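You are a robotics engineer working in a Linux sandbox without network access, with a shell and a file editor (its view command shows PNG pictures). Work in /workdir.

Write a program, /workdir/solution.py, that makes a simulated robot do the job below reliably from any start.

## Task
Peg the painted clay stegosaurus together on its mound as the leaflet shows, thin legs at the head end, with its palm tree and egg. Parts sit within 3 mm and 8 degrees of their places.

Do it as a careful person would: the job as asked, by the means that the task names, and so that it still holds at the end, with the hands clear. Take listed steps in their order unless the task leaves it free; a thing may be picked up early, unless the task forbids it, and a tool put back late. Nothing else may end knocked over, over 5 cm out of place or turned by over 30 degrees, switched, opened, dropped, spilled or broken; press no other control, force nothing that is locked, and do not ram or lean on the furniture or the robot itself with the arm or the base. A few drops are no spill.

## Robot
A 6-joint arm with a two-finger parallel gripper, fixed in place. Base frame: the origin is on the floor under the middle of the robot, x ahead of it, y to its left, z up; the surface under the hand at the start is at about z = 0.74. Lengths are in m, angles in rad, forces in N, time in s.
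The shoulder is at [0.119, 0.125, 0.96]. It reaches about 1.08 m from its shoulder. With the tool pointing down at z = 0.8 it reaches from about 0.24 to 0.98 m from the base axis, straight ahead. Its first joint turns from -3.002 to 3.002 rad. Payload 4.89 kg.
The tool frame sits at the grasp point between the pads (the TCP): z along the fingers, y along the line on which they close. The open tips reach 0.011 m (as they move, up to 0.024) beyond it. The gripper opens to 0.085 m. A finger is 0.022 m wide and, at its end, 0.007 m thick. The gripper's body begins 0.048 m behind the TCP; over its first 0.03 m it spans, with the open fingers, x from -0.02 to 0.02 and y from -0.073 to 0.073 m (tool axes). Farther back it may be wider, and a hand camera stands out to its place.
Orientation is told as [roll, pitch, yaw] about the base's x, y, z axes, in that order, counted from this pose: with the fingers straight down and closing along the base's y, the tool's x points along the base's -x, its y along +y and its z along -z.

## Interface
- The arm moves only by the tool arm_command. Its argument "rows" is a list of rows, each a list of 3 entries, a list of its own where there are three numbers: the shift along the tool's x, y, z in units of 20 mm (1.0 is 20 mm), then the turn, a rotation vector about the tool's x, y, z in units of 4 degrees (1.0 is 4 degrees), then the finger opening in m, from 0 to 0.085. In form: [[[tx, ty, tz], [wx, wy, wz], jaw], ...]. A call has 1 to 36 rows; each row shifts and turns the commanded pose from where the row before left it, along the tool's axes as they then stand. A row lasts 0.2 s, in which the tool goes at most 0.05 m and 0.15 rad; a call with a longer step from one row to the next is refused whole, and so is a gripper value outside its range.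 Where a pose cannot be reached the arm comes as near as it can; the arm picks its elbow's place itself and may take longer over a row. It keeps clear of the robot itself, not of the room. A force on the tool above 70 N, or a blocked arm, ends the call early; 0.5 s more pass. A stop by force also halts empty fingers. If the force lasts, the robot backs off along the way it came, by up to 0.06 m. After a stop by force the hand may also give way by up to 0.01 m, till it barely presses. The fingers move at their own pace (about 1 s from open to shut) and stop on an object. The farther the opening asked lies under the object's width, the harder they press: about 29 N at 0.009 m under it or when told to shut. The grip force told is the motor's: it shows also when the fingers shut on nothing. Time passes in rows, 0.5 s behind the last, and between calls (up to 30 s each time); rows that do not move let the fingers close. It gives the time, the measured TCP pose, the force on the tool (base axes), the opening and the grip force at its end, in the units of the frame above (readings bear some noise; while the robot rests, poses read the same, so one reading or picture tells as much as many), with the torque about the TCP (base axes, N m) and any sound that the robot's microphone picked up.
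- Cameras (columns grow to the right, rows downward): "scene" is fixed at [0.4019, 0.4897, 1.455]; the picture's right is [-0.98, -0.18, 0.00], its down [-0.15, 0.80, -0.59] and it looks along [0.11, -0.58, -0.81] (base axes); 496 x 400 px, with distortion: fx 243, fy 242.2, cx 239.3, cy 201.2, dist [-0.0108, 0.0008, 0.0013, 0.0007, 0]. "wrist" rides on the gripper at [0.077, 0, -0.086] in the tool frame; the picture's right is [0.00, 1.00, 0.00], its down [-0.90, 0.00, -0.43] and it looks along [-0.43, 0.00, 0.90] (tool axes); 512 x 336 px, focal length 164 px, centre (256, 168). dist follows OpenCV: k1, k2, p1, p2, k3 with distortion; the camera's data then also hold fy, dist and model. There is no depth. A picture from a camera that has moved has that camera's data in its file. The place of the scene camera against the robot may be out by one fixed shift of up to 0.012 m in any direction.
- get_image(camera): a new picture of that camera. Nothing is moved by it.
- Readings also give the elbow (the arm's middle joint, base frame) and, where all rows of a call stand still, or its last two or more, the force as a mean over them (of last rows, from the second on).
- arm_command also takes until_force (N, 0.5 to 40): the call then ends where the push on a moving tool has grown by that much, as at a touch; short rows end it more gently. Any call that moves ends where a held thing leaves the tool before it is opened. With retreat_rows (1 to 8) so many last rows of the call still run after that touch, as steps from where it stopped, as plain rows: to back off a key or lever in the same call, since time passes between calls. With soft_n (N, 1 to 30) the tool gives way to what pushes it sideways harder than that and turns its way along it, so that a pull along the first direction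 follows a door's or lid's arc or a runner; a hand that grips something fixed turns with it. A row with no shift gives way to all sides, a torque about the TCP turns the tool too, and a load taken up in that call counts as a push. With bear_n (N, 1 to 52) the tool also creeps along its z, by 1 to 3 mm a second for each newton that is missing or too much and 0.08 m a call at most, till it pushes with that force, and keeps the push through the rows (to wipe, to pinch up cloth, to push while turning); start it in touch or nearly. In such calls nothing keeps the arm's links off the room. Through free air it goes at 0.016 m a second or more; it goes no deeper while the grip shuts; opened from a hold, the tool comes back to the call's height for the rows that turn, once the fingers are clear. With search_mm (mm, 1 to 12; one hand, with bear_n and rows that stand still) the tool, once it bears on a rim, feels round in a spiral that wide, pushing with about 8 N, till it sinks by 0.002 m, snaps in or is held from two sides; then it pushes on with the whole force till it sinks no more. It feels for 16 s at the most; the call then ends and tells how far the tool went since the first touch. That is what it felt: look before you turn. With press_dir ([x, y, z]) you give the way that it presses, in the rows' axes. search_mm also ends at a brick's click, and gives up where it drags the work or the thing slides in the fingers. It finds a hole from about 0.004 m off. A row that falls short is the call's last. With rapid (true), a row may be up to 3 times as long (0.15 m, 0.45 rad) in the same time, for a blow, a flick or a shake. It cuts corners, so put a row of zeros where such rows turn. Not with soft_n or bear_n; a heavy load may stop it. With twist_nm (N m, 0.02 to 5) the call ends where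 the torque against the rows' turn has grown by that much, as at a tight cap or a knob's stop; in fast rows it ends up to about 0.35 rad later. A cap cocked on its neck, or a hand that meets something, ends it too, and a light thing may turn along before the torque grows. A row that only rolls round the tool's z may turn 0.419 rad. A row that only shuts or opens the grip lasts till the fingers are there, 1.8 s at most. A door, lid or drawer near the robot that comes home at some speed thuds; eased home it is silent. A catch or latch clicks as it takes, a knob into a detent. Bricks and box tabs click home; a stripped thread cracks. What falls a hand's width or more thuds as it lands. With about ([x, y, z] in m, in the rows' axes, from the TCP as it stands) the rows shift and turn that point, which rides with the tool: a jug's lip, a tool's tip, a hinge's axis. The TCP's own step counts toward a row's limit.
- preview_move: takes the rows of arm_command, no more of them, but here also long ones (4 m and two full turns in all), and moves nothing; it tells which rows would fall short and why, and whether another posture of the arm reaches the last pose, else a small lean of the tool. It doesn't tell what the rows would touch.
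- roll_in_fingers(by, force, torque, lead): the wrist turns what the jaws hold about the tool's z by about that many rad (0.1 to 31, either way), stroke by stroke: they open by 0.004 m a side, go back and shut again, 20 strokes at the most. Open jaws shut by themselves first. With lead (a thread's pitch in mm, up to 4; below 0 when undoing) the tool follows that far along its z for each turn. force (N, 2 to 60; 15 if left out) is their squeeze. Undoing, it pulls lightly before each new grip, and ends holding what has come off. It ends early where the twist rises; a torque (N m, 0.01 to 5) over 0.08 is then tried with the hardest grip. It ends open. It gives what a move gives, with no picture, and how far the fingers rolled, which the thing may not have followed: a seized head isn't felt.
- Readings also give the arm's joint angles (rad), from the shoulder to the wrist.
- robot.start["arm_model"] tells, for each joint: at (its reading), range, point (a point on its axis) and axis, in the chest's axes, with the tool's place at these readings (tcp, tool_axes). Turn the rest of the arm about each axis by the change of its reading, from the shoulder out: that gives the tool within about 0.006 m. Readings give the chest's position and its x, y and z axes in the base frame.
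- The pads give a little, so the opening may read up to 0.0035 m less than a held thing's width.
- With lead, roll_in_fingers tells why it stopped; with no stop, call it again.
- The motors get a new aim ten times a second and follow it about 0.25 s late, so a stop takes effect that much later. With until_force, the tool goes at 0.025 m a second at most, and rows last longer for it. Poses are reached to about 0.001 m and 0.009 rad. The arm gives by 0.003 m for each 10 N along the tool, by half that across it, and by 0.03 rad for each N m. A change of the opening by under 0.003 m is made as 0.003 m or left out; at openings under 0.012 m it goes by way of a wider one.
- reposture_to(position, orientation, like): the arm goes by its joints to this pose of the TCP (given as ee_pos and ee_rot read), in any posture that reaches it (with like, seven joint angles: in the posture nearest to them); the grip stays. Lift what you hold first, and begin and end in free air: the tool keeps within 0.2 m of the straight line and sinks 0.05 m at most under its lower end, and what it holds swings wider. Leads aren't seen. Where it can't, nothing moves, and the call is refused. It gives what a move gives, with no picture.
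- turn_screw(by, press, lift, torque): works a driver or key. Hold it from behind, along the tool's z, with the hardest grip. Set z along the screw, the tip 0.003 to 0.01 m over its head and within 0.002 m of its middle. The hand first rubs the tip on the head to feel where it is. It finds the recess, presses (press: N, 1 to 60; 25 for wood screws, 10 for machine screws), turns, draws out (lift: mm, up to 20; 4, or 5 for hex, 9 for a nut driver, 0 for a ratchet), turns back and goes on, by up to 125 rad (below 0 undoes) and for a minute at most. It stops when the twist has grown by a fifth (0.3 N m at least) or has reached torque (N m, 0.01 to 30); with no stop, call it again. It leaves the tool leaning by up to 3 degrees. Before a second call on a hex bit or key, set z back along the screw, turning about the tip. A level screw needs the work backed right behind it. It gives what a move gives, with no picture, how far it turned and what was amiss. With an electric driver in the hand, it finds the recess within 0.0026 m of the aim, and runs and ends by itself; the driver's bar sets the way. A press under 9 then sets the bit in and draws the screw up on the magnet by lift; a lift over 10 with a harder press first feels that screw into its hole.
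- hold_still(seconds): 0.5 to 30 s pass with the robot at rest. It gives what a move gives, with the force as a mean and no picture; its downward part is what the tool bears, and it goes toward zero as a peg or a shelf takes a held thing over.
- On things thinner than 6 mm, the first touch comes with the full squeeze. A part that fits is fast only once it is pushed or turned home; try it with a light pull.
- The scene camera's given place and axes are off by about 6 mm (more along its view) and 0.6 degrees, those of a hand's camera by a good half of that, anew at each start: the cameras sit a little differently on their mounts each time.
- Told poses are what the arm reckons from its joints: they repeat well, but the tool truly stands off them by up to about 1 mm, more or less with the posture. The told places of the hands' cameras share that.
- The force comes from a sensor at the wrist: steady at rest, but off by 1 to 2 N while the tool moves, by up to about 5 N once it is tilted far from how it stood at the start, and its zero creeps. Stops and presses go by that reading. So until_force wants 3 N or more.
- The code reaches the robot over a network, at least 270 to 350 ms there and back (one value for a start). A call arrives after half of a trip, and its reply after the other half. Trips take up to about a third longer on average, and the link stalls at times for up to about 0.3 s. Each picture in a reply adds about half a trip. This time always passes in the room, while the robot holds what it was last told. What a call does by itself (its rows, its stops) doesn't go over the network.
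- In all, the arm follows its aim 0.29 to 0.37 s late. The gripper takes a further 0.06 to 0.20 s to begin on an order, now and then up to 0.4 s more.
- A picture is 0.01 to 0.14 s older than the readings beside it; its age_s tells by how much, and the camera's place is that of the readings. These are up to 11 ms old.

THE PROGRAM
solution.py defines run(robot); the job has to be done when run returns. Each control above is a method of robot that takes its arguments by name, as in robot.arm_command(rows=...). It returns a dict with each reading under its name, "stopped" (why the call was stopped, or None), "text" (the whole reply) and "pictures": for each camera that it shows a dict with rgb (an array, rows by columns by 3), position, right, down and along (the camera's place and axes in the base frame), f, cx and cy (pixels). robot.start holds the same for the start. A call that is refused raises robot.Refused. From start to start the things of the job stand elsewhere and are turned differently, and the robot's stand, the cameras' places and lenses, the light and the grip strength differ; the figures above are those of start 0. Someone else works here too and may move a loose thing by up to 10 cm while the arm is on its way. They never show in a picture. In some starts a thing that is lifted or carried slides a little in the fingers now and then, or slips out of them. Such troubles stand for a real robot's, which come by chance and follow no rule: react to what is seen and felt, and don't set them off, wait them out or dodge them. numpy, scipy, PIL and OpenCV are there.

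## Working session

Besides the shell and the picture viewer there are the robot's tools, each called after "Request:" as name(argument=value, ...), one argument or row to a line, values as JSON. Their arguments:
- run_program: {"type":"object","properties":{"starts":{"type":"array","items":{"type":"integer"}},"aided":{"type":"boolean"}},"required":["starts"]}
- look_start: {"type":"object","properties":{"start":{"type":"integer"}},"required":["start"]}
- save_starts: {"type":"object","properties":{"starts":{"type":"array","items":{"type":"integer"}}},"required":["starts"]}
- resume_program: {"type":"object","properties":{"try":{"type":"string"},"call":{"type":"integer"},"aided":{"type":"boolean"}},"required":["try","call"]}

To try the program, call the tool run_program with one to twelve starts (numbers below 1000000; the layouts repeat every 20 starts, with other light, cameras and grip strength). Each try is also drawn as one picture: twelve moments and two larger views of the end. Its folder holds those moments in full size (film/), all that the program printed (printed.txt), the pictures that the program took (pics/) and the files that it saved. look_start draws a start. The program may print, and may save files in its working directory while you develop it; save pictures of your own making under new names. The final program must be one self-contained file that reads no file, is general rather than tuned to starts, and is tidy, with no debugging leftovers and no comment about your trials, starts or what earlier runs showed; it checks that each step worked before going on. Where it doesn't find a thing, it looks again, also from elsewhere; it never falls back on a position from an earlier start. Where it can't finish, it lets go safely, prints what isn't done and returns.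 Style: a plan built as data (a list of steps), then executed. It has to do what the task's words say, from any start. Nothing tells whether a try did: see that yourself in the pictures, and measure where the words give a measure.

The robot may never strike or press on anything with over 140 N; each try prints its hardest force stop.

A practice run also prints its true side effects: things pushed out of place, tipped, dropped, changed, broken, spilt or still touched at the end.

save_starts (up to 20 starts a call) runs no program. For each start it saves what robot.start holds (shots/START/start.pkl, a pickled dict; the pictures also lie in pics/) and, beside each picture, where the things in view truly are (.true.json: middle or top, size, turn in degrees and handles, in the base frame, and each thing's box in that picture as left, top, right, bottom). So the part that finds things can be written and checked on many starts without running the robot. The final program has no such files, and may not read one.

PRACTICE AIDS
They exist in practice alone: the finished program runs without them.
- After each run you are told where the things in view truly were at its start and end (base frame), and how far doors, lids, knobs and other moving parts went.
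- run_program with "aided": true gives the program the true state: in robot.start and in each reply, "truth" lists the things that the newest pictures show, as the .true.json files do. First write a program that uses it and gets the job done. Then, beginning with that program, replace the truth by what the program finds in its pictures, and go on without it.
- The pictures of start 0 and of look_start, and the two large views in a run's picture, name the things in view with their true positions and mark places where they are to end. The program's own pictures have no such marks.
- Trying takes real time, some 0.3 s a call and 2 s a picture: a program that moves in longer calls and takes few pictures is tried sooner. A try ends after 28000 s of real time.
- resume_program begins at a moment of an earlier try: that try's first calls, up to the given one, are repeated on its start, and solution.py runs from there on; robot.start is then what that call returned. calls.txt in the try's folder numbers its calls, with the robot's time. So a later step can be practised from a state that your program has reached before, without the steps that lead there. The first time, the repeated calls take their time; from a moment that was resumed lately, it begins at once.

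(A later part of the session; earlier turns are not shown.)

View /workdir/v/a.png

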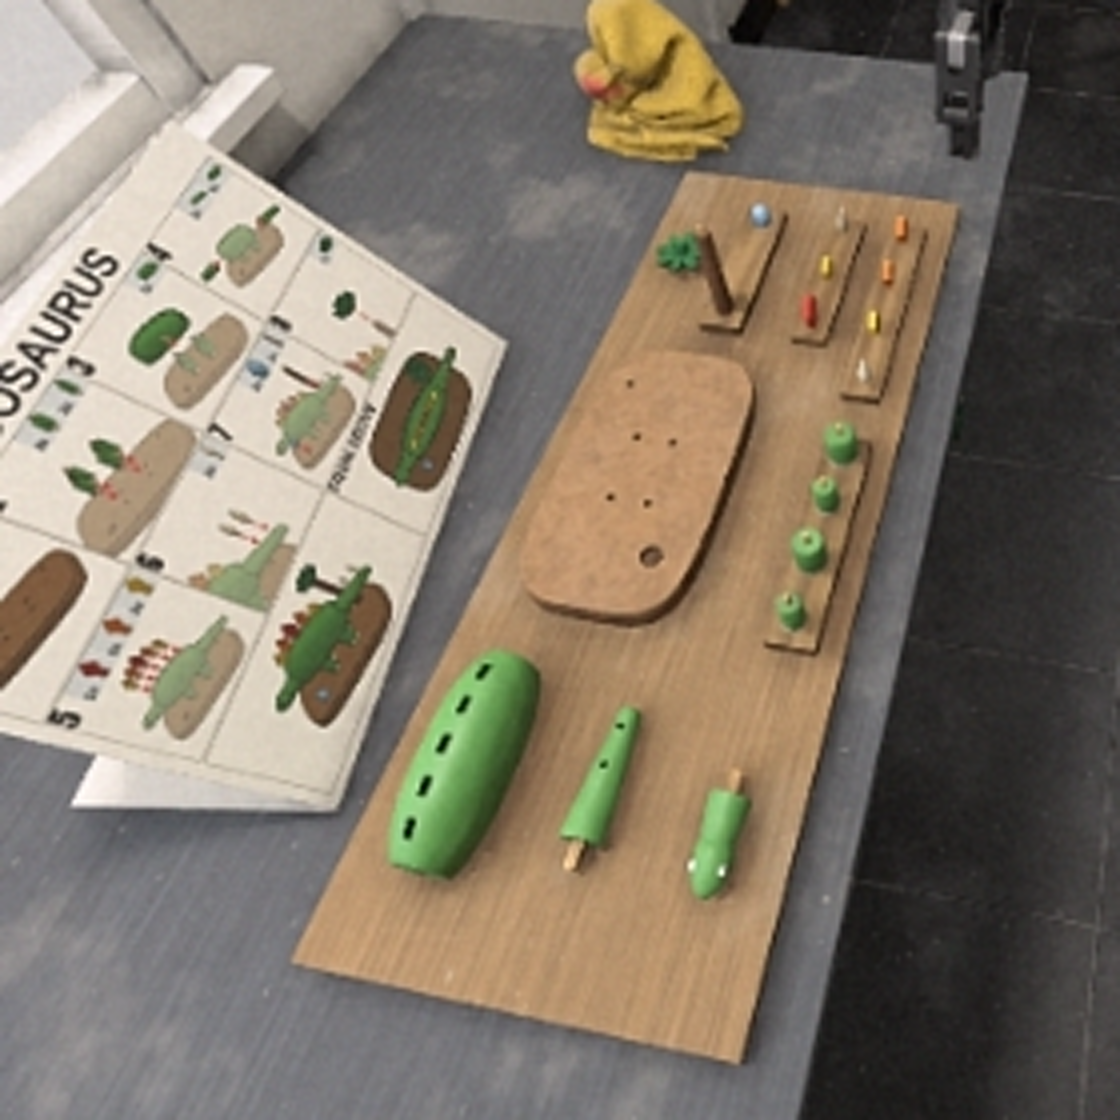

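View /workdir/v/b.png

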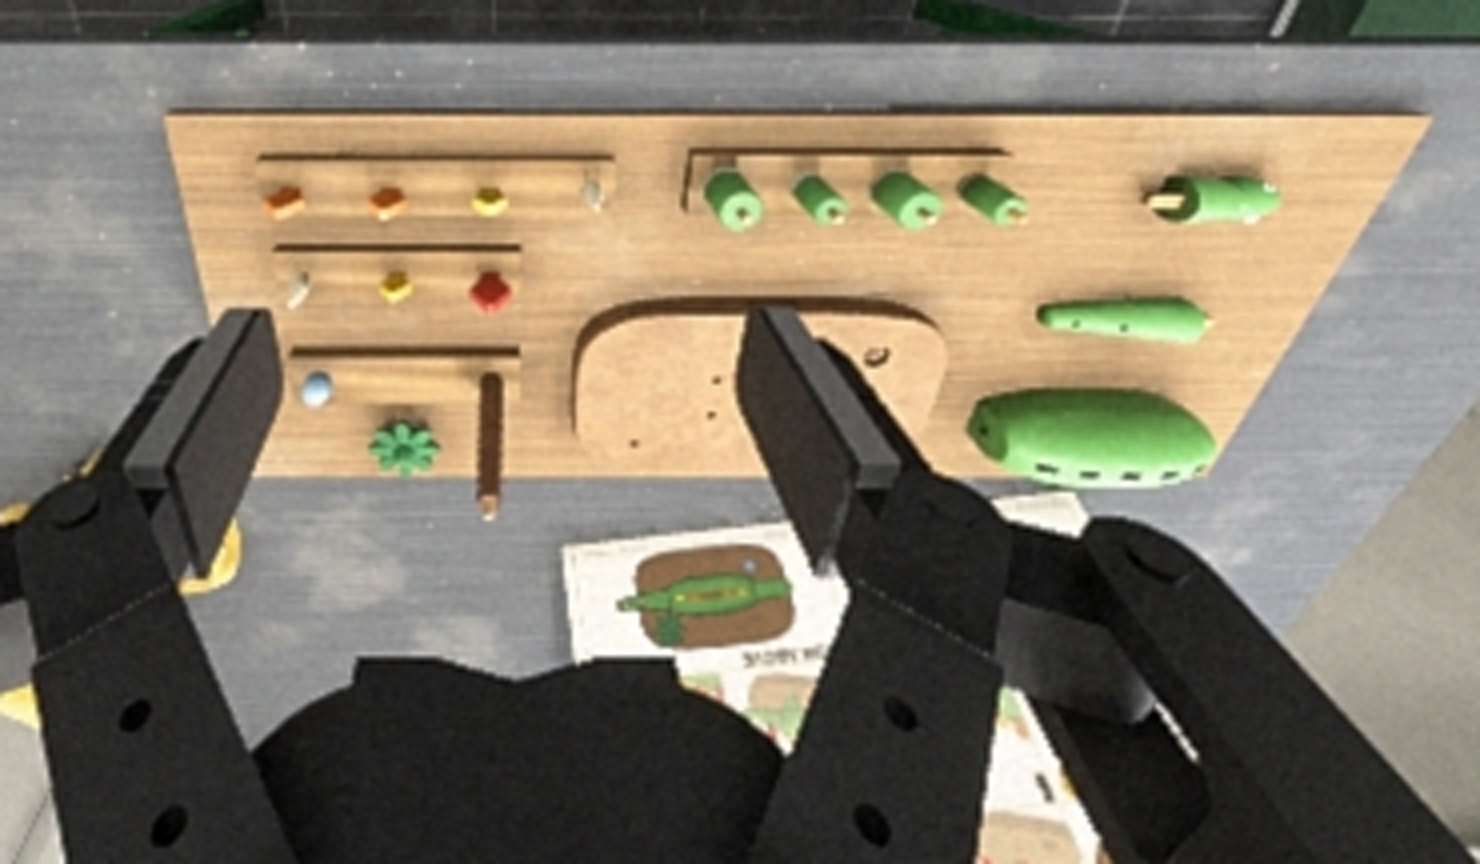

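View /workdir/v/m0.png

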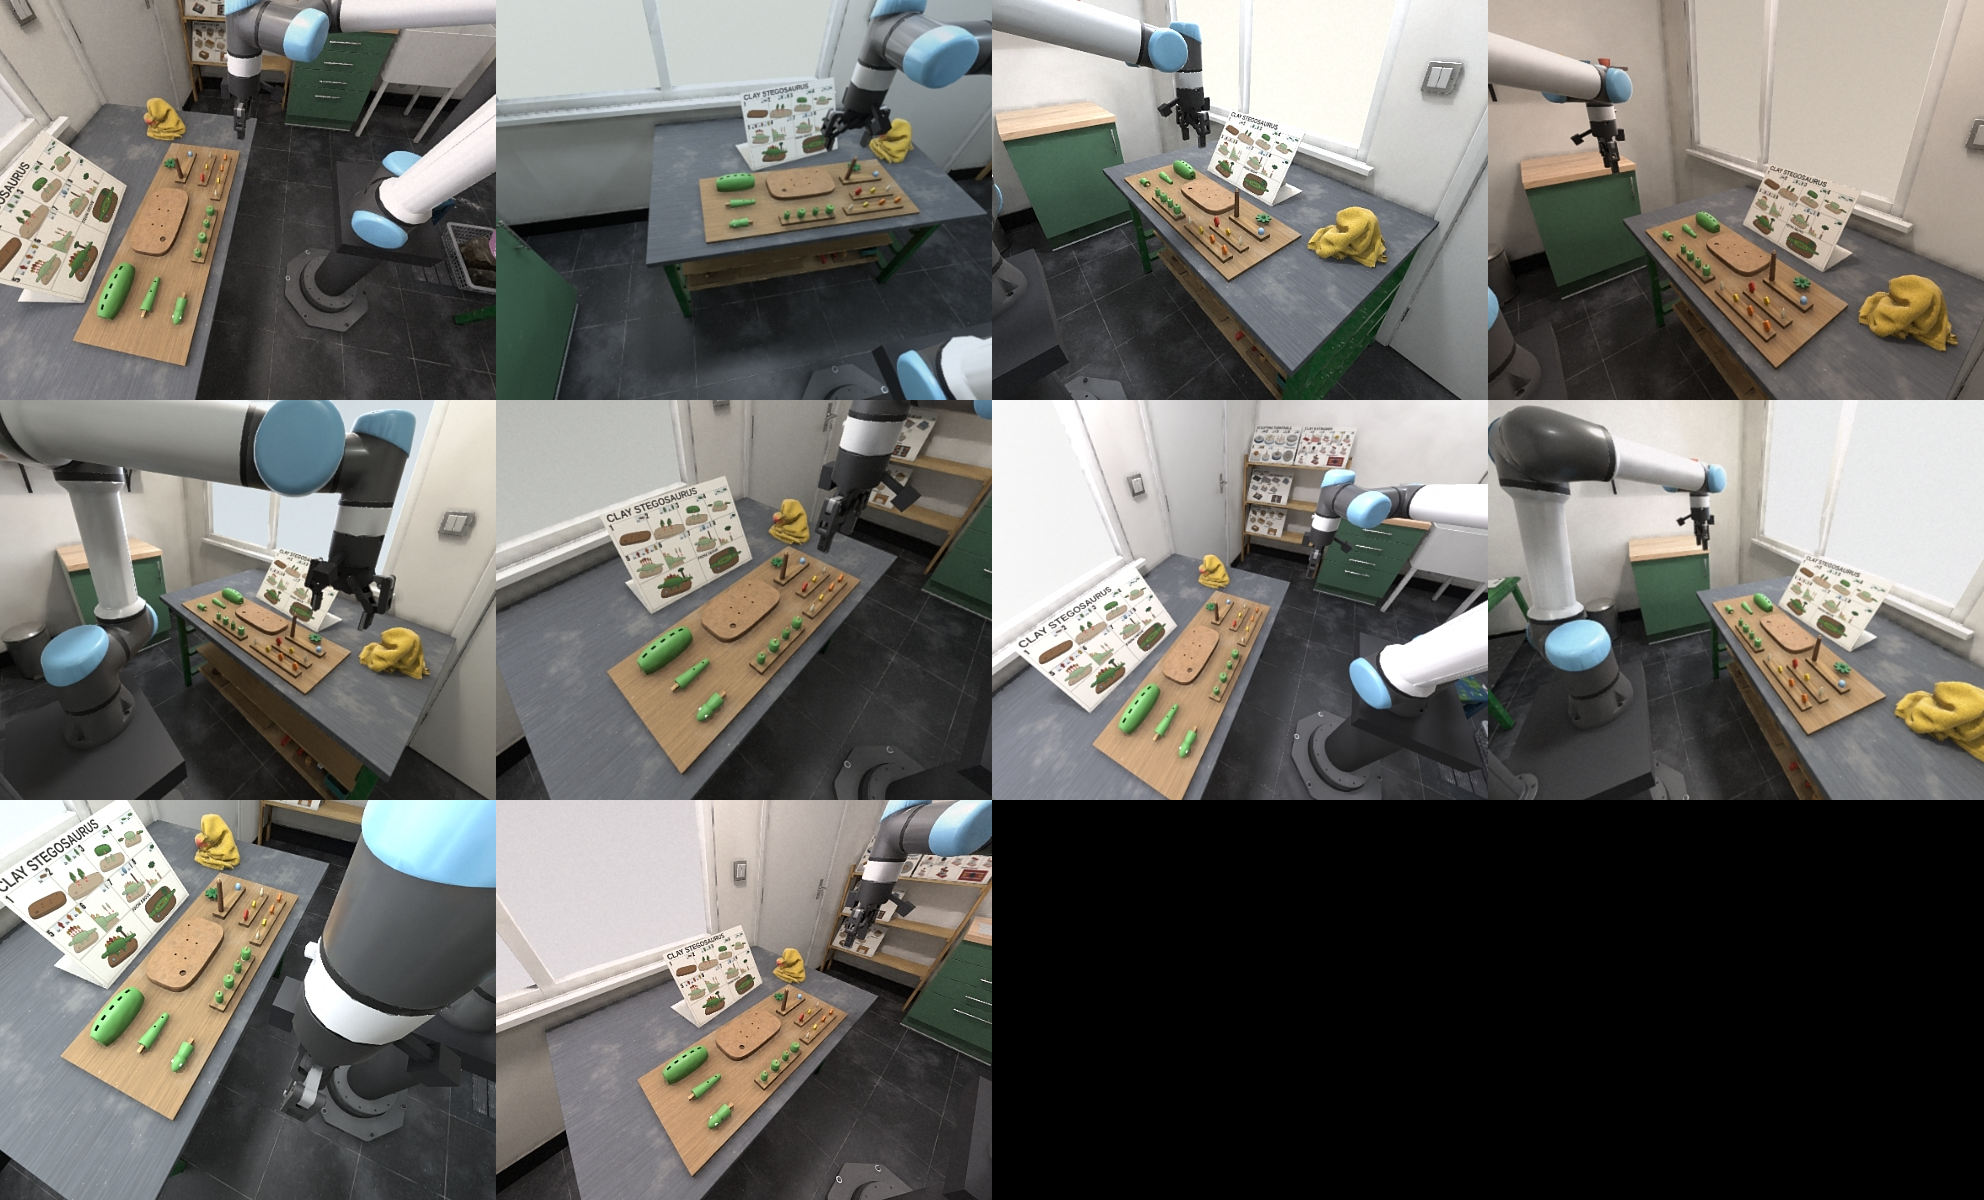

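View /workdir/v/m1.png

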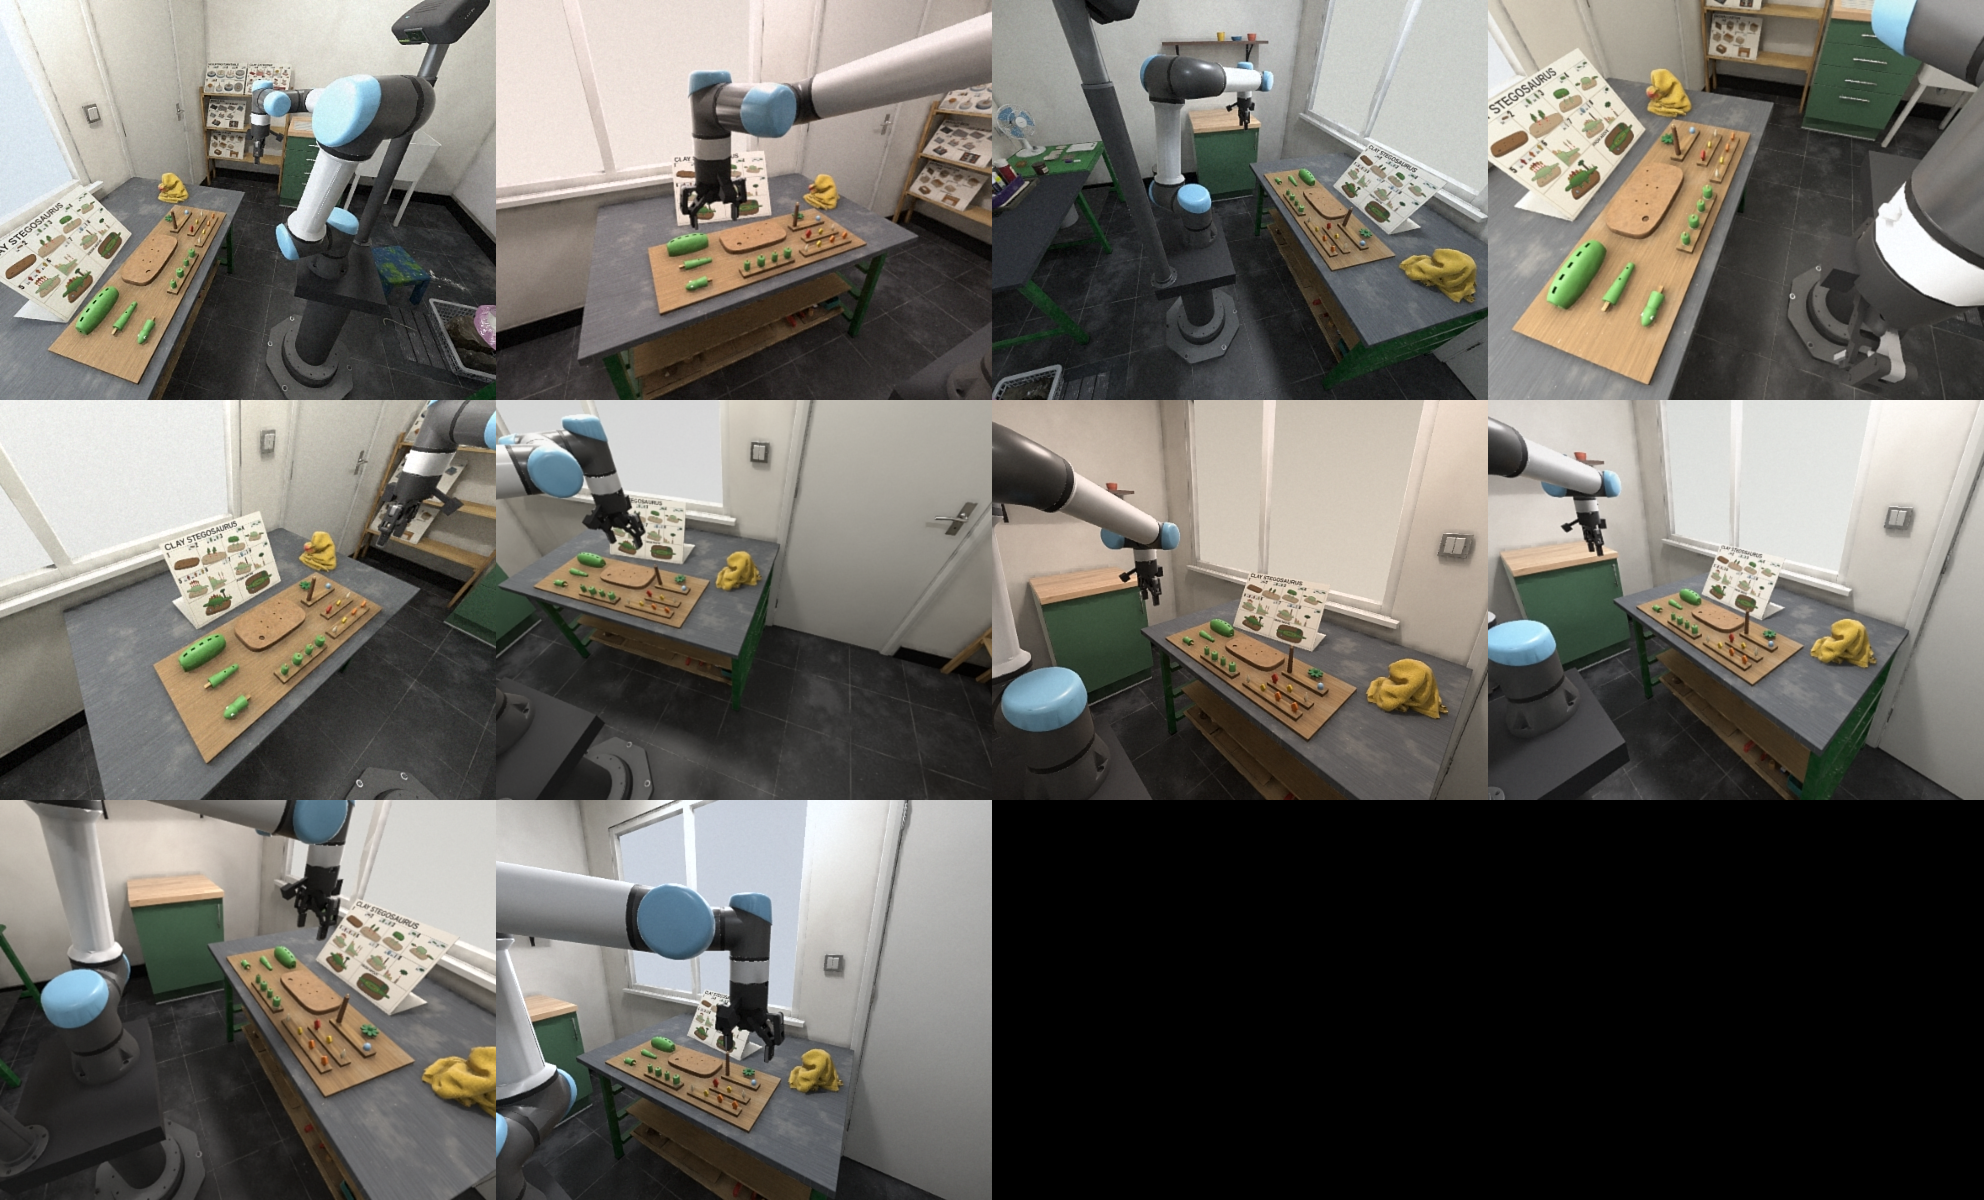

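```bash
cd /workdir; python3 -c "
import json,pickle,numpy as np
np.set_printoptions(precision=4,suppress=True)
for i in range(20):
    d=pickle.load(open(f'shots/{i}/start.pkl','rb'))
    w=d['pictures']['wrist']
    print('---',i,d['ee_pos'],d['ee_rot'],d['chest position'],'wf',w['f'],w['cx'],w['cy'],w['rgb'].shape,w.get('dist'),np.array(w['position'])-d['ee_pos'],w['along'])
    t=json.load(open(f'shots/{i}/pics/000_scene.true.json'))['things']
    t2=json.load(open(f'shots/{i}/pics/000_wrist.true.json'))['things']
    if len(t2)>len(t):t=t2
    if i<5:
      for x in t: print('   ',x['name'],x['centre'],x['size'],x['yaw'],x['tilt'],x['foot_top_z'])
    else:
      for x in t:
        if 'dino' in x['name'] or 'palm' in x['name']: print('   ',x['name'],x['centre'],x['size'],x['yaw'],x['tilt'],x['foot_top_z'])
"
```

```text
--- 0 [0.4906, -0.0567, 1.0375] [0.0, 0.0, 0.0] [-0.0001, -0.0, 0.96] wf 163.9 256.0 168.0 (336, 512, 3) None [-0.0764  0.0004  0.0863] [ 0.4312 -0.0001 -0.9023]
    thin green leg [0.578, 0.225, 0.782] [0.02, 0.02, 0.056] -90.0 0 [0.754, 0.81]
    thin green leg [0.578, 0.125, 0.782] [0.02, 0.02, 0.056] -90.0 0 [0.754, 0.81]
    thick green leg [0.578, 0.075, 0.782] [0.026, 0.026, 0.056] -90.0 0 [0.754, 0.81]
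    thick green leg [0.578, 0.175, 0.782] [0.026, 0.026, 0.056] -90.0 0 [0.754, 0.81]
    green dinosaur body [0.773, 0.365, 0.78] [0.144, 0.057, 0.056] -90.0 0 [0.752, 0.808]
    green dinosaur head [0.588, 0.378, 0.765] [0.082, 0.029, 0.026] -90.0 0 [0.752, 0.778]
    green dinosaur tail [0.678, 0.363, 0.764] [0.111, 0.028, 0.025] -90.0 0 [0.752, 0.777]
    yellow back plate [0.583, -0.065, 0.771] [0.02, 0.007, 0.035] -90.0 0 [0.754, 0.789]
    orange back plate [0.583, -0.185, 0.774] [0.023, 0.007, 0.04] -90.0 0 [0.754, 0.794]
    red back plate [0.643, -0.065, 0.778] [0.026, 0.007, 0.047] -90.0 0 [0.754, 0.801]
    orange back plate [0.583, -0.125, 0.774] [0.023, 0.007, 0.04] -90.0 0 [0.754, 0.794]
    yellow back plate [0.643, -0.125, 0.771] [0.02, 0.007, 0.035] -90.0 0 [0.754, 0.789]
    cream tail spike [0.643, -0.185, 0.774] [0.012, 0.012, 0.043] -90.0 0 [0.753, 0.796]
    brown palm trunk [0.728, -0.065, 0.814] [0.018, 0.018, 0.121] -90.0 0 [0.754, 0.875]
    green palm crown [0.793, -0.13, 0.765] [0.054, 0.054, 0.026] -90.0 0 [0.752, 0.778]
    blue clay egg [0.728, -0.185, 0.772] [0.02, 0.02, 0.027] -90.0 0 [0.759, 0.786]
--- 1 [0.5454, 0.1284, 1.0804] [0.0, 0.0, 0.002] [0.0, -0.0001, 0.9599] wf 163.9 256.0 168.0 (336, 512, 3) None [-0.0767 -0.0004  0.0865] [ 0.4297 -0.0005 -0.9029]
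    thin green leg [0.578, 0.225, 0.782] [0.02, 0.02, 0.056] -90.0 0 [0.754, 0.81]
    thin green leg [0.578, 0.125, 0.782] [0.02, 0.02, 0.056] -90.0 0 [0.754, 0.81]
    thick green leg [0.578, 0.075, 0.782] [0.026, 0.026, 0.056] -90.0 0 [0.754, 0.81]
    thick green leg [0.578, 0.175, 0.782] [0.026, 0.026, 0.056] -90.0 0 [0.754, 0.81]
    green dinosaur body [0.773, 0.365, 0.78] [0.144, 0.057, 0.056] -90.0 0 [0.752, 0.808]
    green dinosaur head [0.588, 0.378, 0.765] [0.082, 0.029, 0.026] -90.0 0 [0.752, 0.778]
    green dinosaur tail [0.678, 0.363, 0.764] [0.111, 0.028, 0.025] -90.0 0 [0.752, 0.777]
    yellow back plate [0.583, -0.065, 0.771] [0.02, 0.007, 0.035] -90.0 0 [0.754, 0.789]
    orange back plate [0.583, -0.185, 0.774] [0.023, 0.007, 0.04] -90.0 0 [0.754, 0.794]
    red back plate [0.643, -0.065, 0.778] [0.026, 0.007, 0.047] -90.0 0 [0.754, 0.801]
    orange back plate [0.583, -0.125, 0.774] [0.023, 0.007, 0.04] -90.0 0 [0.754, 0.794]
    yellow back plate [0.643, -0.125, 0.771] [0.02, 0.007, 0.035] -90.0 0 [0.754, 0.789]
    cream tail spike [0.643, -0.185, 0.774] [0.012, 0.012, 0.043] -90.0 0 [0.753, 0.796]
    cream tail spike [0.578, -0.005, 0.774] [0.012, 0.012, 0.043] -90.0 0 [0.753, 0.796]
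    brown palm trunk [0.728, -0.065, 0.814] [0.018, 0.018, 0.121] -90.0 0 [0.754, 0.875]
    green palm crown [0.793, -0.13, 0.765] [0.054, 0.054, 0.026] -90.0 0 [0.752, 0.778]
--- 2 [0.639, 0.0359, 1.029] [0.0, 0.0, 0.002] [0.0001, 0.0, 0.96] wf 163.9 256.0 168.0 (336, 512, 3) None [-0.0766 -0.0003  0.0864] [ 0.4299  0.0011 -0.9029]
    thin green leg [0.578, 0.225, 0.782] [0.02, 0.02, 0.056] -90.0 0 [0.754, 0.81]
    thin green leg [0.578, 0.125, 0.782] [0.02, 0.02, 0.056] -90.0 0 [0.754, 0.81]
    thick green leg [0.578, 0.075, 0.782] [0.026, 0.026, 0.056] -90.0 0 [0.754, 0.81]
    thick green leg [0.578, 0.175, 0.782] [0.026, 0.026, 0.056] -90.0 0 [0.754, 0.81]
    green dinosaur body [0.773, 0.365, 0.78] [0.144, 0.057, 0.056] -90.0 0 [0.752, 0.808]
    green dinosaur head [0.588, 0.378, 0.765] [0.082, 0.029, 0.026] -90.0 0 [0.752, 0.778]
    green dinosaur tail [0.678, 0.363, 0.764] [0.111, 0.028, 0.025] -90.0 0 [0.752, 0.777]
    yellow back plate [0.583, -0.065, 0.771] [0.02, 0.007, 0.035] -90.0 0 [0.754, 0.789]
    orange back plate [0.583, -0.185, 0.774] [0.023, 0.007, 0.04] -90.0 0 [0.754, 0.794]
    red back plate [0.643, -0.065, 0.778] [0.026, 0.007, 0.047] -90.0 0 [0.754, 0.801]
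    orange back plate [0.583, -0.125, 0.774] [0.023, 0.007, 0.04] -90.0 0 [0.754, 0.794]
    yellow back plate [0.643, -0.125, 0.771] [0.02, 0.007, 0.035] -90.0 0 [0.754, 0.789]
    cream tail spike [0.643, -0.185, 0.774] [0.012, 0.012, 0.043] -90.0 0 [0.753, 0.796]
    cream tail spike [0.578, -0.005, 0.774] [0.012, 0.012, 0.043] -90.0 0 [0.753, 0.796]
    brown palm trunk [0.728, -0.065, 0.814] [0.018, 0.018, 0.121] -90.0 0 [0.754, 0.875]
    green palm crown [0.793, -0.13, 0.765] [0.054, 0.054, 0.026] -90.0 0 [0.752, 0.778]
--- 3 [0.4242, 0.3899, 1.0778] [0.0, -0.002, 0.0] [-0.0, 0.0002, 0.96] wf 163.9 256.0 168.0 (336, 512, 3) None [-0.0772  0.      0.0868] [ 0.4305 -0.0002 -0.9026]
    thin green leg [0.578, 0.225, 0.782] [0.02, 0.02, 0.056] -90.0 0 [0.754, 0.81]
    thin green leg [0.578, 0.125, 0.782] [0.02, 0.02, 0.056] -90.0 0 [0.754, 0.81]
    thick green leg [0.578, 0.075, 0.782] [0.026, 0.026, 0.056] -90.0 0 [0.754, 0.81]
    thick green leg [0.578, 0.175, 0.782] [0.026, 0.026, 0.056] -90.0 0 [0.754, 0.81]
    green dinosaur body [0.773, 0.365, 0.78] [0.144, 0.057, 0.056] -90.0 0 [0.752, 0.808]
    green dinosaur head [0.588, 0.378, 0.765] [0.082, 0.029, 0.026] -90.0 0 [0.752, 0.778]
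    green dinosaur tail [0.678, 0.363, 0.764] [0.111, 0.028, 0.025] -90.0 0 [0.752, 0.777]
    yellow back plate [0.583, -0.065, 0.771] [0.02, 0.007, 0.035] -90.0 0 [0.754, 0.789]
    orange back plate [0.583, -0.185, 0.774] [0.023, 0.007, 0.04] -90.0 0 [0.754, 0.794]
    red back plate [0.643, -0.065, 0.778] [0.026, 0.007, 0.047] -90.0 0 [0.754, 0.801]
    orange back plate [0.583, -0.125, 0.774] [0.023, 0.007, 0.04] -90.0 0 [0.754, 0.794]
    yellow back plate [0.643, -0.125, 0.771] [0.02, 0.007, 0.035] -90.0 0 [0.754, 0.789]
    cream tail spike [0.643, -0.185, 0.774] [0.012, 0.012, 0.043] -90.0 0 [0.753, 0.796]
    cream tail spike [0.578, -0.005, 0.774] [0.012, 0.012, 0.043] -90.0 0 [0.753, 0.796]
    brown palm trunk [0.728, -0.065, 0.814] [0.018, 0.018, 0.121] -90.0 0 [0.754, 0.875]
    green palm crown [0.793, -0.13, 0.765] [0.054, 0.054, 0.026] -90.0 0 [0.752, 0.778]
--- 4 [0.4524, -0.3333, 1.0926] [0.0, 0.0, 0.0] [0.0, 0.0002, 0.9599] wf 163.9 256.0 168.0 (336, 512, 3) None [-0.0766 -0.0001  0.0864] [ 0.4308  0.0013 -0.9025]
    thin green leg [0.578, 0.225, 0.782] [0.02, 0.02, 0.056] -90.0 0 [0.754, 0.81]
    thin green leg [0.578, 0.125, 0.782] [0.02, 0.02, 0.056] -90.0 0 [0.754, 0.81]
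    thick green leg [0.578, 0.075, 0.782] [0.026, 0.026, 0.056] -90.0 0 [0.754, 0.81]
    thick green leg [0.578, 0.175, 0.782] [0.026, 0.026, 0.056] -90.0 0 [0.754, 0.81]
    green dinosaur body [0.773, 0.365, 0.78] [0.144, 0.057, 0.056] -90.0 0 [0.752, 0.808]
    green dinosaur head [0.588, 0.378, 0.765] [0.082, 0.029, 0.026] -90.0 0 [0.752, 0.778]
    green dinosaur tail [0.678, 0.363, 0.764] [0.111, 0.028, 0.025] -90.0 0 [0.752, 0.777]
    yellow back plate [0.583, -0.065, 0.771] [0.02, 0.007, 0.035] -90.0 0 [0.754, 0.789]
    orange back plate [0.583, -0.185, 0.774] [0.023, 0.007, 0.04] -90.0 0 [0.754, 0.794]
    red back plate [0.643, -0.065, 0.778] [0.026, 0.007, 0.047] -90.0 0 [0.754, 0.801]
    orange back plate [0.583, -0.125, 0.774] [0.023, 0.007, 0.04] -90.0 0 [0.754, 0.794]
    yellow back plate [0.643, -0.125, 0.771] [0.02, 0.007, 0.035] -90.0 0 [0.754, 0.789]
    cream tail spike [0.578, -0.005, 0.774] [0.012, 0.012, 0.043] -90.0 0 [0.753, 0.796]
    brown palm trunk [0.728, -0.065, 0.814] [0.018, 0.018, 0.121] -90.0 0 [0.754, 0.875]
    green palm crown [0.793, -0.13, 0.765] [0.054, 0.054, 0.026] -90.0 0 [0.752, 0.778]
    blue clay egg [0.728, -0.185, 0.772] [0.02, 0.02, 0.027] -90.0 0 [0.759, 0.786]
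--- 5 [0.5579, 0.0556, 1.0485] [0.0, 0.0, 0.0] [-0.0002, -0.0001, 0.96] wf 163.9 256.0 168.0 (336, 512, 3) None [-0.0768 -0.0002  0.0863] [ 0.4307  0.0006 -0.9025]
    green dinosaur body [0.773, 0.365, 0.78] [0.144, 0.057, 0.056] -90.0 0 [0.752, 0.808]
    green dinosaur head [0.588, 0.378, 0.765] [0.082, 0.029, 0.026] -90.0 0 [0.752, 0.778]
    green dinosaur tail [0.678, 0.363, 0.764] [0.111, 0.028, 0.025] -90.0 0 [0.752, 0.777]
    brown palm trunk [0.728, -0.065, 0.814] [0.018, 0.018, 0.121] -90.0 0 [0.754, 0.875]
    green palm crown [0.793, -0.13, 0.765] [0.054, 0.054, 0.026] -90.0 0 [0.752, 0.778]
--- 6 [0.4088, -0.2102, 1.0391] [-0.003, 0.003, 0.002] [0.0001, 0.0, 0.96] wf 163.9 256.0 168.0 (336, 512, 3) None [-0.0759 -0.0003  0.0868] [ 0.426  -0.0034 -0.9047]
    green dinosaur body [0.773, 0.365, 0.78] [0.144, 0.057, 0.056] -90.0 0 [0.752, 0.808]
    green dinosaur head [0.588, 0.378, 0.765] [0.082, 0.029, 0.026] -90.0 0 [0.752, 0.778]
    green dinosaur tail [0.678, 0.363, 0.764] [0.111, 0.028, 0.025] -90.0 0 [0.752, 0.777]
    brown palm trunk [0.728, -0.065, 0.814] [0.018, 0.018, 0.121] -90.0 0 [0.754, 0.875]
    green palm crown [0.793, -0.13, 0.765] [0.054, 0.054, 0.026] -90.0 0 [0.752, 0.778]
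--- 7 [0.474, 0.4119, 1.09] [0.0, 0.0, 0.0] [0.0001, -0.0, 0.9599] wf 163.9 256.0 168.0 (336, 512, 3) None [-0.0772  0.0005  0.0863] [ 0.4313  0.0012 -0.9022]
    green dinosaur body [0.773, 0.365, 0.78] [0.144, 0.057, 0.056] -90.0 0 [0.752, 0.808]
    green dinosaur head [0.588, 0.378, 0.765] [0.082, 0.029, 0.026] -90.0 0 [0.752, 0.778]
    green dinosaur tail [0.678, 0.363, 0.764] [0.111, 0.028, 0.025] -90.0 0 [0.752, 0.777]
    brown palm trunk [0.728, -0.065, 0.814] [0.018, 0.018, 0.121] -90.0 0 [0.754, 0.875]
    green palm crown [0.793, -0.13, 0.765] [0.054, 0.054, 0.026] -90.0 0 [0.752, 0.778]
--- 8 [0.3671, 0.3659, 1.0002] [0.0, 0.0, 0.002] [-0.0001, 0.0001, 0.96] wf 163.9 256.0 168.0 (336, 512, 3) None [-0.0769 -0.0002  0.0863] [ 0.4295 -0.0009 -0.9031]
    green dinosaur body [0.773, 0.365, 0.78] [0.144, 0.057, 0.056] -90.0 0 [0.752, 0.808]
    green dinosaur head [0.588, 0.378, 0.765] [0.082, 0.029, 0.026] -90.0 0 [0.752, 0.778]
    green dinosaur tail [0.678, 0.363, 0.764] [0.111, 0.028, 0.025] -90.0 0 [0.752, 0.777]
    brown palm trunk [0.728, -0.065, 0.814] [0.018, 0.018, 0.121] -90.0 0 [0.754, 0.875]
    green palm crown [0.793, -0.13, 0.765] [0.054, 0.054, 0.026] -90.0 0 [0.752, 0.778]
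--- 9 [0.5864, -0.1412, 1.087] [0.0, 0.0, 0.002] [-0.0, -0.0001, 0.96] wf 163.9 256.0 168.0 (336, 512, 3) None [-0.0767  0.0005  0.0863] [ 0.4293  0.0011 -0.9032]
    green dinosaur body [0.773, 0.365, 0.78] [0.144, 0.057, 0.056] -90.0 0 [0.752, 0.808]
    green dinosaur head [0.588, 0.378, 0.765] [0.082, 0.029, 0.026] -90.0 0 [0.752, 0.778]
    green dinosaur tail [0.678, 0.363, 0.764] [0.111, 0.028, 0.025] -90.0 0 [0.752, 0.777]
    brown palm trunk [0.728, -0.065, 0.814] [0.018, 0.018, 0.121] -90.0 0 [0.754, 0.875]
    green palm crown [0.793, -0.13, 0.765] [0.054, 0.054, 0.026] -90.0 0 [0.752, 0.778]
--- 10 [0.3818, -0.2597, 1.0775] [-0.005, 0.0, -0.002] [-0.0002, -0.0001, 0.9598] wf 163.9 256.0 168.0 (336, 512, 3) None [-0.0765  0.0009  0.0865] [ 0.4312 -0.0042 -0.9023]
    green dinosaur body [0.773, 0.365, 0.78] [0.144, 0.057, 0.056] -90.0 0 [0.752, 0.808]
    green dinosaur head [0.588, 0.378, 0.765] [0.082, 0.029, 0.026] -90.0 0 [0.752, 0.778]
    green dinosaur tail [0.678, 0.363, 0.764] [0.111, 0.028, 0.025] -90.0 0 [0.752, 0.777]
    brown palm trunk [0.728, -0.065, 0.814] [0.018, 0.018, 0.121] -90.0 0 [0.754, 0.875]
    green palm crown [0.793, -0.13, 0.765] [0.054, 0.054, 0.026] -90.0 0 [0.752, 0.778]
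--- 11 [0.5119, 0.3439, 1.0185] [0.0, 0.0, 0.002] [-0.0001, -0.0001, 0.96] wf 163.9 256.0 168.0 (336, 512, 3) None [-0.0772 -0.0003  0.0863] [ 0.4282 -0.     -0.9037]
    green dinosaur body [0.773, 0.365, 0.78] [0.144, 0.057, 0.056] -90.0 0 [0.752, 0.808]
    green dinosaur head [0.588, 0.378, 0.765] [0.082, 0.029, 0.026] -90.0 0 [0.752, 0.778]
    green dinosaur tail [0.678, 0.363, 0.764] [0.111, 0.028, 0.025] -90.0 0 [0.752, 0.777]
    brown palm trunk [0.728, -0.065, 0.814] [0.018, 0.018, 0.121] -90.0 0 [0.754, 0.875]
    green palm crown [0.793, -0.13, 0.765] [0.054, 0.054, 0.026] -90.0 0 [0.752, 0.778]
--- 12 [0.3875, 0.4927, 1.0833] [0.0, 0.0, 0.0] [0.0001, 0.0001, 0.96] wf 163.9 256.0 168.0 (336, 512, 3) None [-0.0771 -0.0001  0.0865] [ 0.4292 -0.0008 -0.9032]
    green dinosaur body [0.773, 0.365, 0.78] [0.144, 0.057, 0.056] -90.0 0 [0.752, 0.808]
    green dinosaur head [0.588, 0.378, 0.765] [0.082, 0.029, 0.026] -90.0 0 [0.752, 0.778]
    green dinosaur tail [0.678, 0.363, 0.764] [0.111, 0.028, 0.025] -90.0 0 [0.752, 0.777]
    brown palm trunk [0.728, -0.065, 0.814] [0.018, 0.018, 0.121] -90.0 0 [0.754, 0.875]
    green palm crown [0.793, -0.13, 0.765] [0.054, 0.054, 0.026] -90.0 0 [0.752, 0.778]
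--- 13 [0.2935, 0.371, 0.9967] [0.0, 0.0, 0.002] [0.0001, -0.0002, 0.9602] wf 163.9 256.0 168.0 (336, 512, 3) None [-0.0774  0.0001  0.0864] [ 0.4312 -0.0003 -0.9023]
    green dinosaur body [0.773, 0.365, 0.78] [0.144, 0.057, 0.056] -90.0 0 [0.752, 0.808]
    green dinosaur head [0.588, 0.378, 0.765] [0.082, 0.029, 0.026] -90.0 0 [0.752, 0.778]
    green dinosaur tail [0.678, 0.363, 0.764] [0.111, 0.028, 0.025] -90.0 0 [0.752, 0.777]
    brown palm trunk [0.728, -0.065, 0.814] [0.018, 0.018, 0.121] -90.0 0 [0.754, 0.875]
    green palm crown [0.793, -0.13, 0.765] [0.054, 0.054, 0.026] -90.0 0 [0.752, 0.778]
--- 14 [0.5843, -0.1296, 1.0517] [0.0, -0.002, 0.0] [-0.0, 0.0001, 0.96] wf 163.9 256.0 168.0 (336, 512, 3) None [-0.0766 -0.0001  0.0867] [ 0.4324  0.0009 -0.9016]
    green dinosaur body [0.773, 0.365, 0.78] [0.144, 0.057, 0.056] -90.0 0 [0.752, 0.808]
    green dinosaur head [0.588, 0.378, 0.765] [0.082, 0.029, 0.026] -90.0 0 [0.752, 0.778]
    green dinosaur tail [0.678, 0.363, 0.764] [0.111, 0.028, 0.025] -90.0 0 [0.752, 0.777]
    brown palm trunk [0.728, -0.065, 0.814] [0.018, 0.018, 0.121] -90.0 0 [0.754, 0.875]
    green palm crown [0.793, -0.13, 0.765] [0.054, 0.054, 0.026] -90.0 0 [0.752, 0.778]
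--- 15 [0.5427, -0.1413, 1.1012] [0.0, 0.0, 0.0] [-0.0001, 0.0001, 0.9599] wf 163.9 256.0 168.0 (336, 512, 3) None [-0.0768  0.0002  0.0865] [ 0.4309  0.0003 -0.9024]
    green dinosaur body [0.773, 0.365, 0.78] [0.144, 0.057, 0.056] -90.0 0 [0.752, 0.808]
    green dinosaur head [0.588, 0.378, 0.765] [0.082, 0.029, 0.026] -90.0 0 [0.752, 0.778]
    green dinosaur tail [0.678, 0.363, 0.764] [0.111, 0.028, 0.025] -90.0 0 [0.752, 0.777]
    brown palm trunk [0.728, -0.065, 0.814] [0.018, 0.018, 0.121] -90.0 0 [0.754, 0.875]
    green palm crown [0.793, -0.13, 0.765] [0.054, 0.054, 0.026] -90.0 0 [0.752, 0.778]
--- 16 [0.4299, 0.3638, 1.0026] [-0.002, 0.0, 0.002] [-0.0, 0.0002, 0.96] wf 163.9 256.0 168.0 (336, 512, 3) None [-0.0769 -0.0004  0.0863] [ 0.4312 -0.0006 -0.9023]
    green dinosaur body [0.773, 0.365, 0.78] [0.144, 0.057, 0.056] -90.0 0 [0.752, 0.808]
    green dinosaur head [0.588, 0.378, 0.765] [0.082, 0.029, 0.026] -90.0 0 [0.752, 0.778]
    green dinosaur tail [0.678, 0.363, 0.764] [0.111, 0.028, 0.025] -90.0 0 [0.752, 0.777]
    brown palm trunk [0.728, -0.065, 0.814] [0.018, 0.018, 0.121] -90.0 0 [0.754, 0.875]
    green palm crown [0.793, -0.13, 0.765] [0.054, 0.054, 0.026] -90.0 0 [0.752, 0.778]
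--- 17 [0.3827, 0.4351, 1.0663] [0.0, 0.0, 0.002] [0.0001, 0.0001, 0.9599] wf 163.9 256.0 168.0 (336, 512, 3) None [-0.077  -0.0001  0.0865] [ 0.4306  0.0013 -0.9025]
    green dinosaur body [0.773, 0.365, 0.78] [0.144, 0.057, 0.056] -90.0 0 [0.752, 0.808]
    green dinosaur head [0.588, 0.378, 0.765] [0.082, 0.029, 0.026] -90.0 0 [0.752, 0.778]
    green dinosaur tail [0.678, 0.363, 0.764] [0.111, 0.028, 0.025] -90.0 0 [0.752, 0.777]
    brown palm trunk [0.728, -0.065, 0.814] [0.018, 0.018, 0.121] -90.0 0 [0.754, 0.875]
    green palm crown [0.793, -0.13, 0.765] [0.054, 0.054, 0.026] -90.0 0 [0.752, 0.778]
--- 18 [0.6203, 0.0227, 1.0542] [0.0, 0.0, 0.002] [0.0, 0.0001, 0.9601] wf 163.9 256.0 168.0 (336, 512, 3) None [-0.0765  0.      0.0864] [ 0.4302  0.0002 -0.9028]
    green dinosaur body [0.773, 0.365, 0.78] [0.144, 0.057, 0.056] -90.0 0 [0.752, 0.808]
    green dinosaur head [0.588, 0.378, 0.765] [0.082, 0.029, 0.026] -90.0 0 [0.752, 0.778]
    green dinosaur tail [0.678, 0.363, 0.764] [0.111, 0.028, 0.025] -90.0 0 [0.752, 0.777]
    brown palm trunk [0.728, -0.065, 0.814] [0.018, 0.018, 0.121] -90.0 0 [0.754, 0.875]
    green palm crown [0.793, -0.13, 0.765] [0.054, 0.054, 0.026] -90.0 0 [0.752, 0.778]
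--- 19 [0.4318, -0.3023, 1.0863] [0.002, 0.0, 0.002] [0.0001, -0.0001, 0.9598] wf 163.9 256.0 168.0 (336, 512, 3) None [-0.0771  0.      0.0864] [ 0.4302  0.0007 -0.9027]
    green dinosaur body [0.773, 0.365, 0.78] [0.144, 0.057, 0.056] -90.0 0 [0.752, 0.808]
    green dinosaur head [0.588, 0.378, 0.765] [0.082, 0.029, 0.026] -90.0 0 [0.752, 0.778]
    green dinosaur tail [0.678, 0.363, 0.764] [0.111, 0.028, 0.025] -90.0 0 [0.752, 0.777]
    brown palm trunk [0.728, -0.065, 0.814] [0.018, 0.018, 0.121] -90.0 0 [0.754, 0.875]
    green palm crown [0.793, -0.13, 0.765] [0.054, 0.054, 0.026] -90.0 0 [0.752, 0.778]
```

Request:
look_start(
  start=5,
)

```text
time: 0.0
ee_pos: [0.5579, 0.0556, 1.0485]
ee_rot: [0.0, 0.0, 0.0]
ft_force: [0.0, 0.0, 0.0]
wrist_torque: [0.0, 0.0, 0.0]
grip_width: 0.0853
grasp_force: 0.0
joint angles: [-0.159, 0.005, 0.0, 1.808, 1.815, 1.571, -0.159]
elbow: [0.0629, 0.007, 1.3851]
chest position: [-0.0002, -0.0001, 0.96]
chest axes: [[1.0, 0.0, 0.0], [0.0, 1.0, 0.0], [0.0, 0.0, 1.0]]
pictures: runs/002_start5/pics/000_scene.png, runs/002_start5/pics/000_wrist.png
```

```bash
cd /workdir; python3 -c "
import json,pickle,numpy as np,collections
c=collections.Counter()
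for i in range(20):
    s=set()
    for cam in ('scene','wrist'):
        for x in json.load(open(f'shots/{i}/pics/000_{cam}.true.json'))['things']:
            s.add((x['name'],tuple(x['centre']),tuple(x['size']),x['yaw'],tuple(k for k in x if k not in ('name','centre','size','yaw','tilt','foot_top_z','box'))))
    c.update(s)
for k,v in sorted(c.items()): print(k,v)
"; ls -R runs; python3 -c "
import cv2
a=cv2.imread('/workdir/runs/002_start5/pics/000_scene.png');print(a.shape)
cv2.imwrite('/workdir/v/a.png',cv2.resize(a,None,fx=3,fy=3,interpolation=cv2.INTER_CUBIC))
a=cv2.imread('/workdir/shots/5/pics/000_scene.png')
cv2.imwrite('/workdir/v/b.png',cv2.resize(a[70:220,100:280],None,fx=8,fy=8,interpolation=cv2.INTER_CUBIC))
"
```

```text
('blue clay egg', (0.728, -0.185, 0.772), (0.02, 0.02, 0.027), -90.0, ()) 8
('brown palm trunk', (0.728, -0.065, 0.814), (0.018, 0.018, 0.121), -90.0, ()) 20
('cream tail spike', (0.578, -0.005, 0.774), (0.012, 0.012, 0.043), -90.0, ()) 17
('cream tail spike', (0.643, -0.185, 0.774), (0.012, 0.012, 0.043), -90.0, ()) 13
('figure parts board', (0.688, 0.12, 0.753), (0.76, 0.3, 0.026), -90.0, ()) 1
('green dinosaur body', (0.773, 0.365, 0.78), (0.144, 0.057, 0.056), -90.0, ()) 20
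('green dinosaur head', (0.588, 0.378, 0.765), (0.082, 0.029, 0.026), -90.0, ()) 20
('green dinosaur tail', (0.678, 0.363, 0.764), (0.111, 0.028, 0.025), -90.0, ()) 20
('green palm crown', (0.793, -0.13, 0.765), (0.054, 0.054, 0.026), -90.0, ()) 20
('orange back plate', (0.583, -0.185, 0.774), (0.023, 0.007, 0.04), -90.0, ()) 20
('orange back plate', (0.583, -0.125, 0.774), (0.023, 0.007, 0.04), -90.0, ()) 20
('red back plate', (0.643, -0.065, 0.778), (0.026, 0.007, 0.047), -90.0, ()) 19
('thick green leg', (0.578, 0.075, 0.782), (0.026, 0.026, 0.056), -90.0, ()) 20
('thick green leg', (0.578, 0.175, 0.782), (0.026, 0.026, 0.056), -90.0, ()) 20
('thin green leg', (0.578, 0.125, 0.782), (0.02, 0.02, 0.056), -90.0, ()) 20
('thin green leg', (0.578, 0.225, 0.782), (0.02, 0.02, 0.056), -90.0, ()) 20
('yellow back plate', (0.583, -0.065, 0.771), (0.02, 0.007, 0.035), -90.0, ()) 19
('yellow back plate', (0.643, -0.125, 0.771), (0.02, 0.007, 0.035), -90.0, ()) 20
runs:
002_start5

runs/002_start5:
pics

runs/002_start5/pics:
000_scene.json
000_scene.png
000_wrist.json
000_wrist.png
(400, 496, 3)
```

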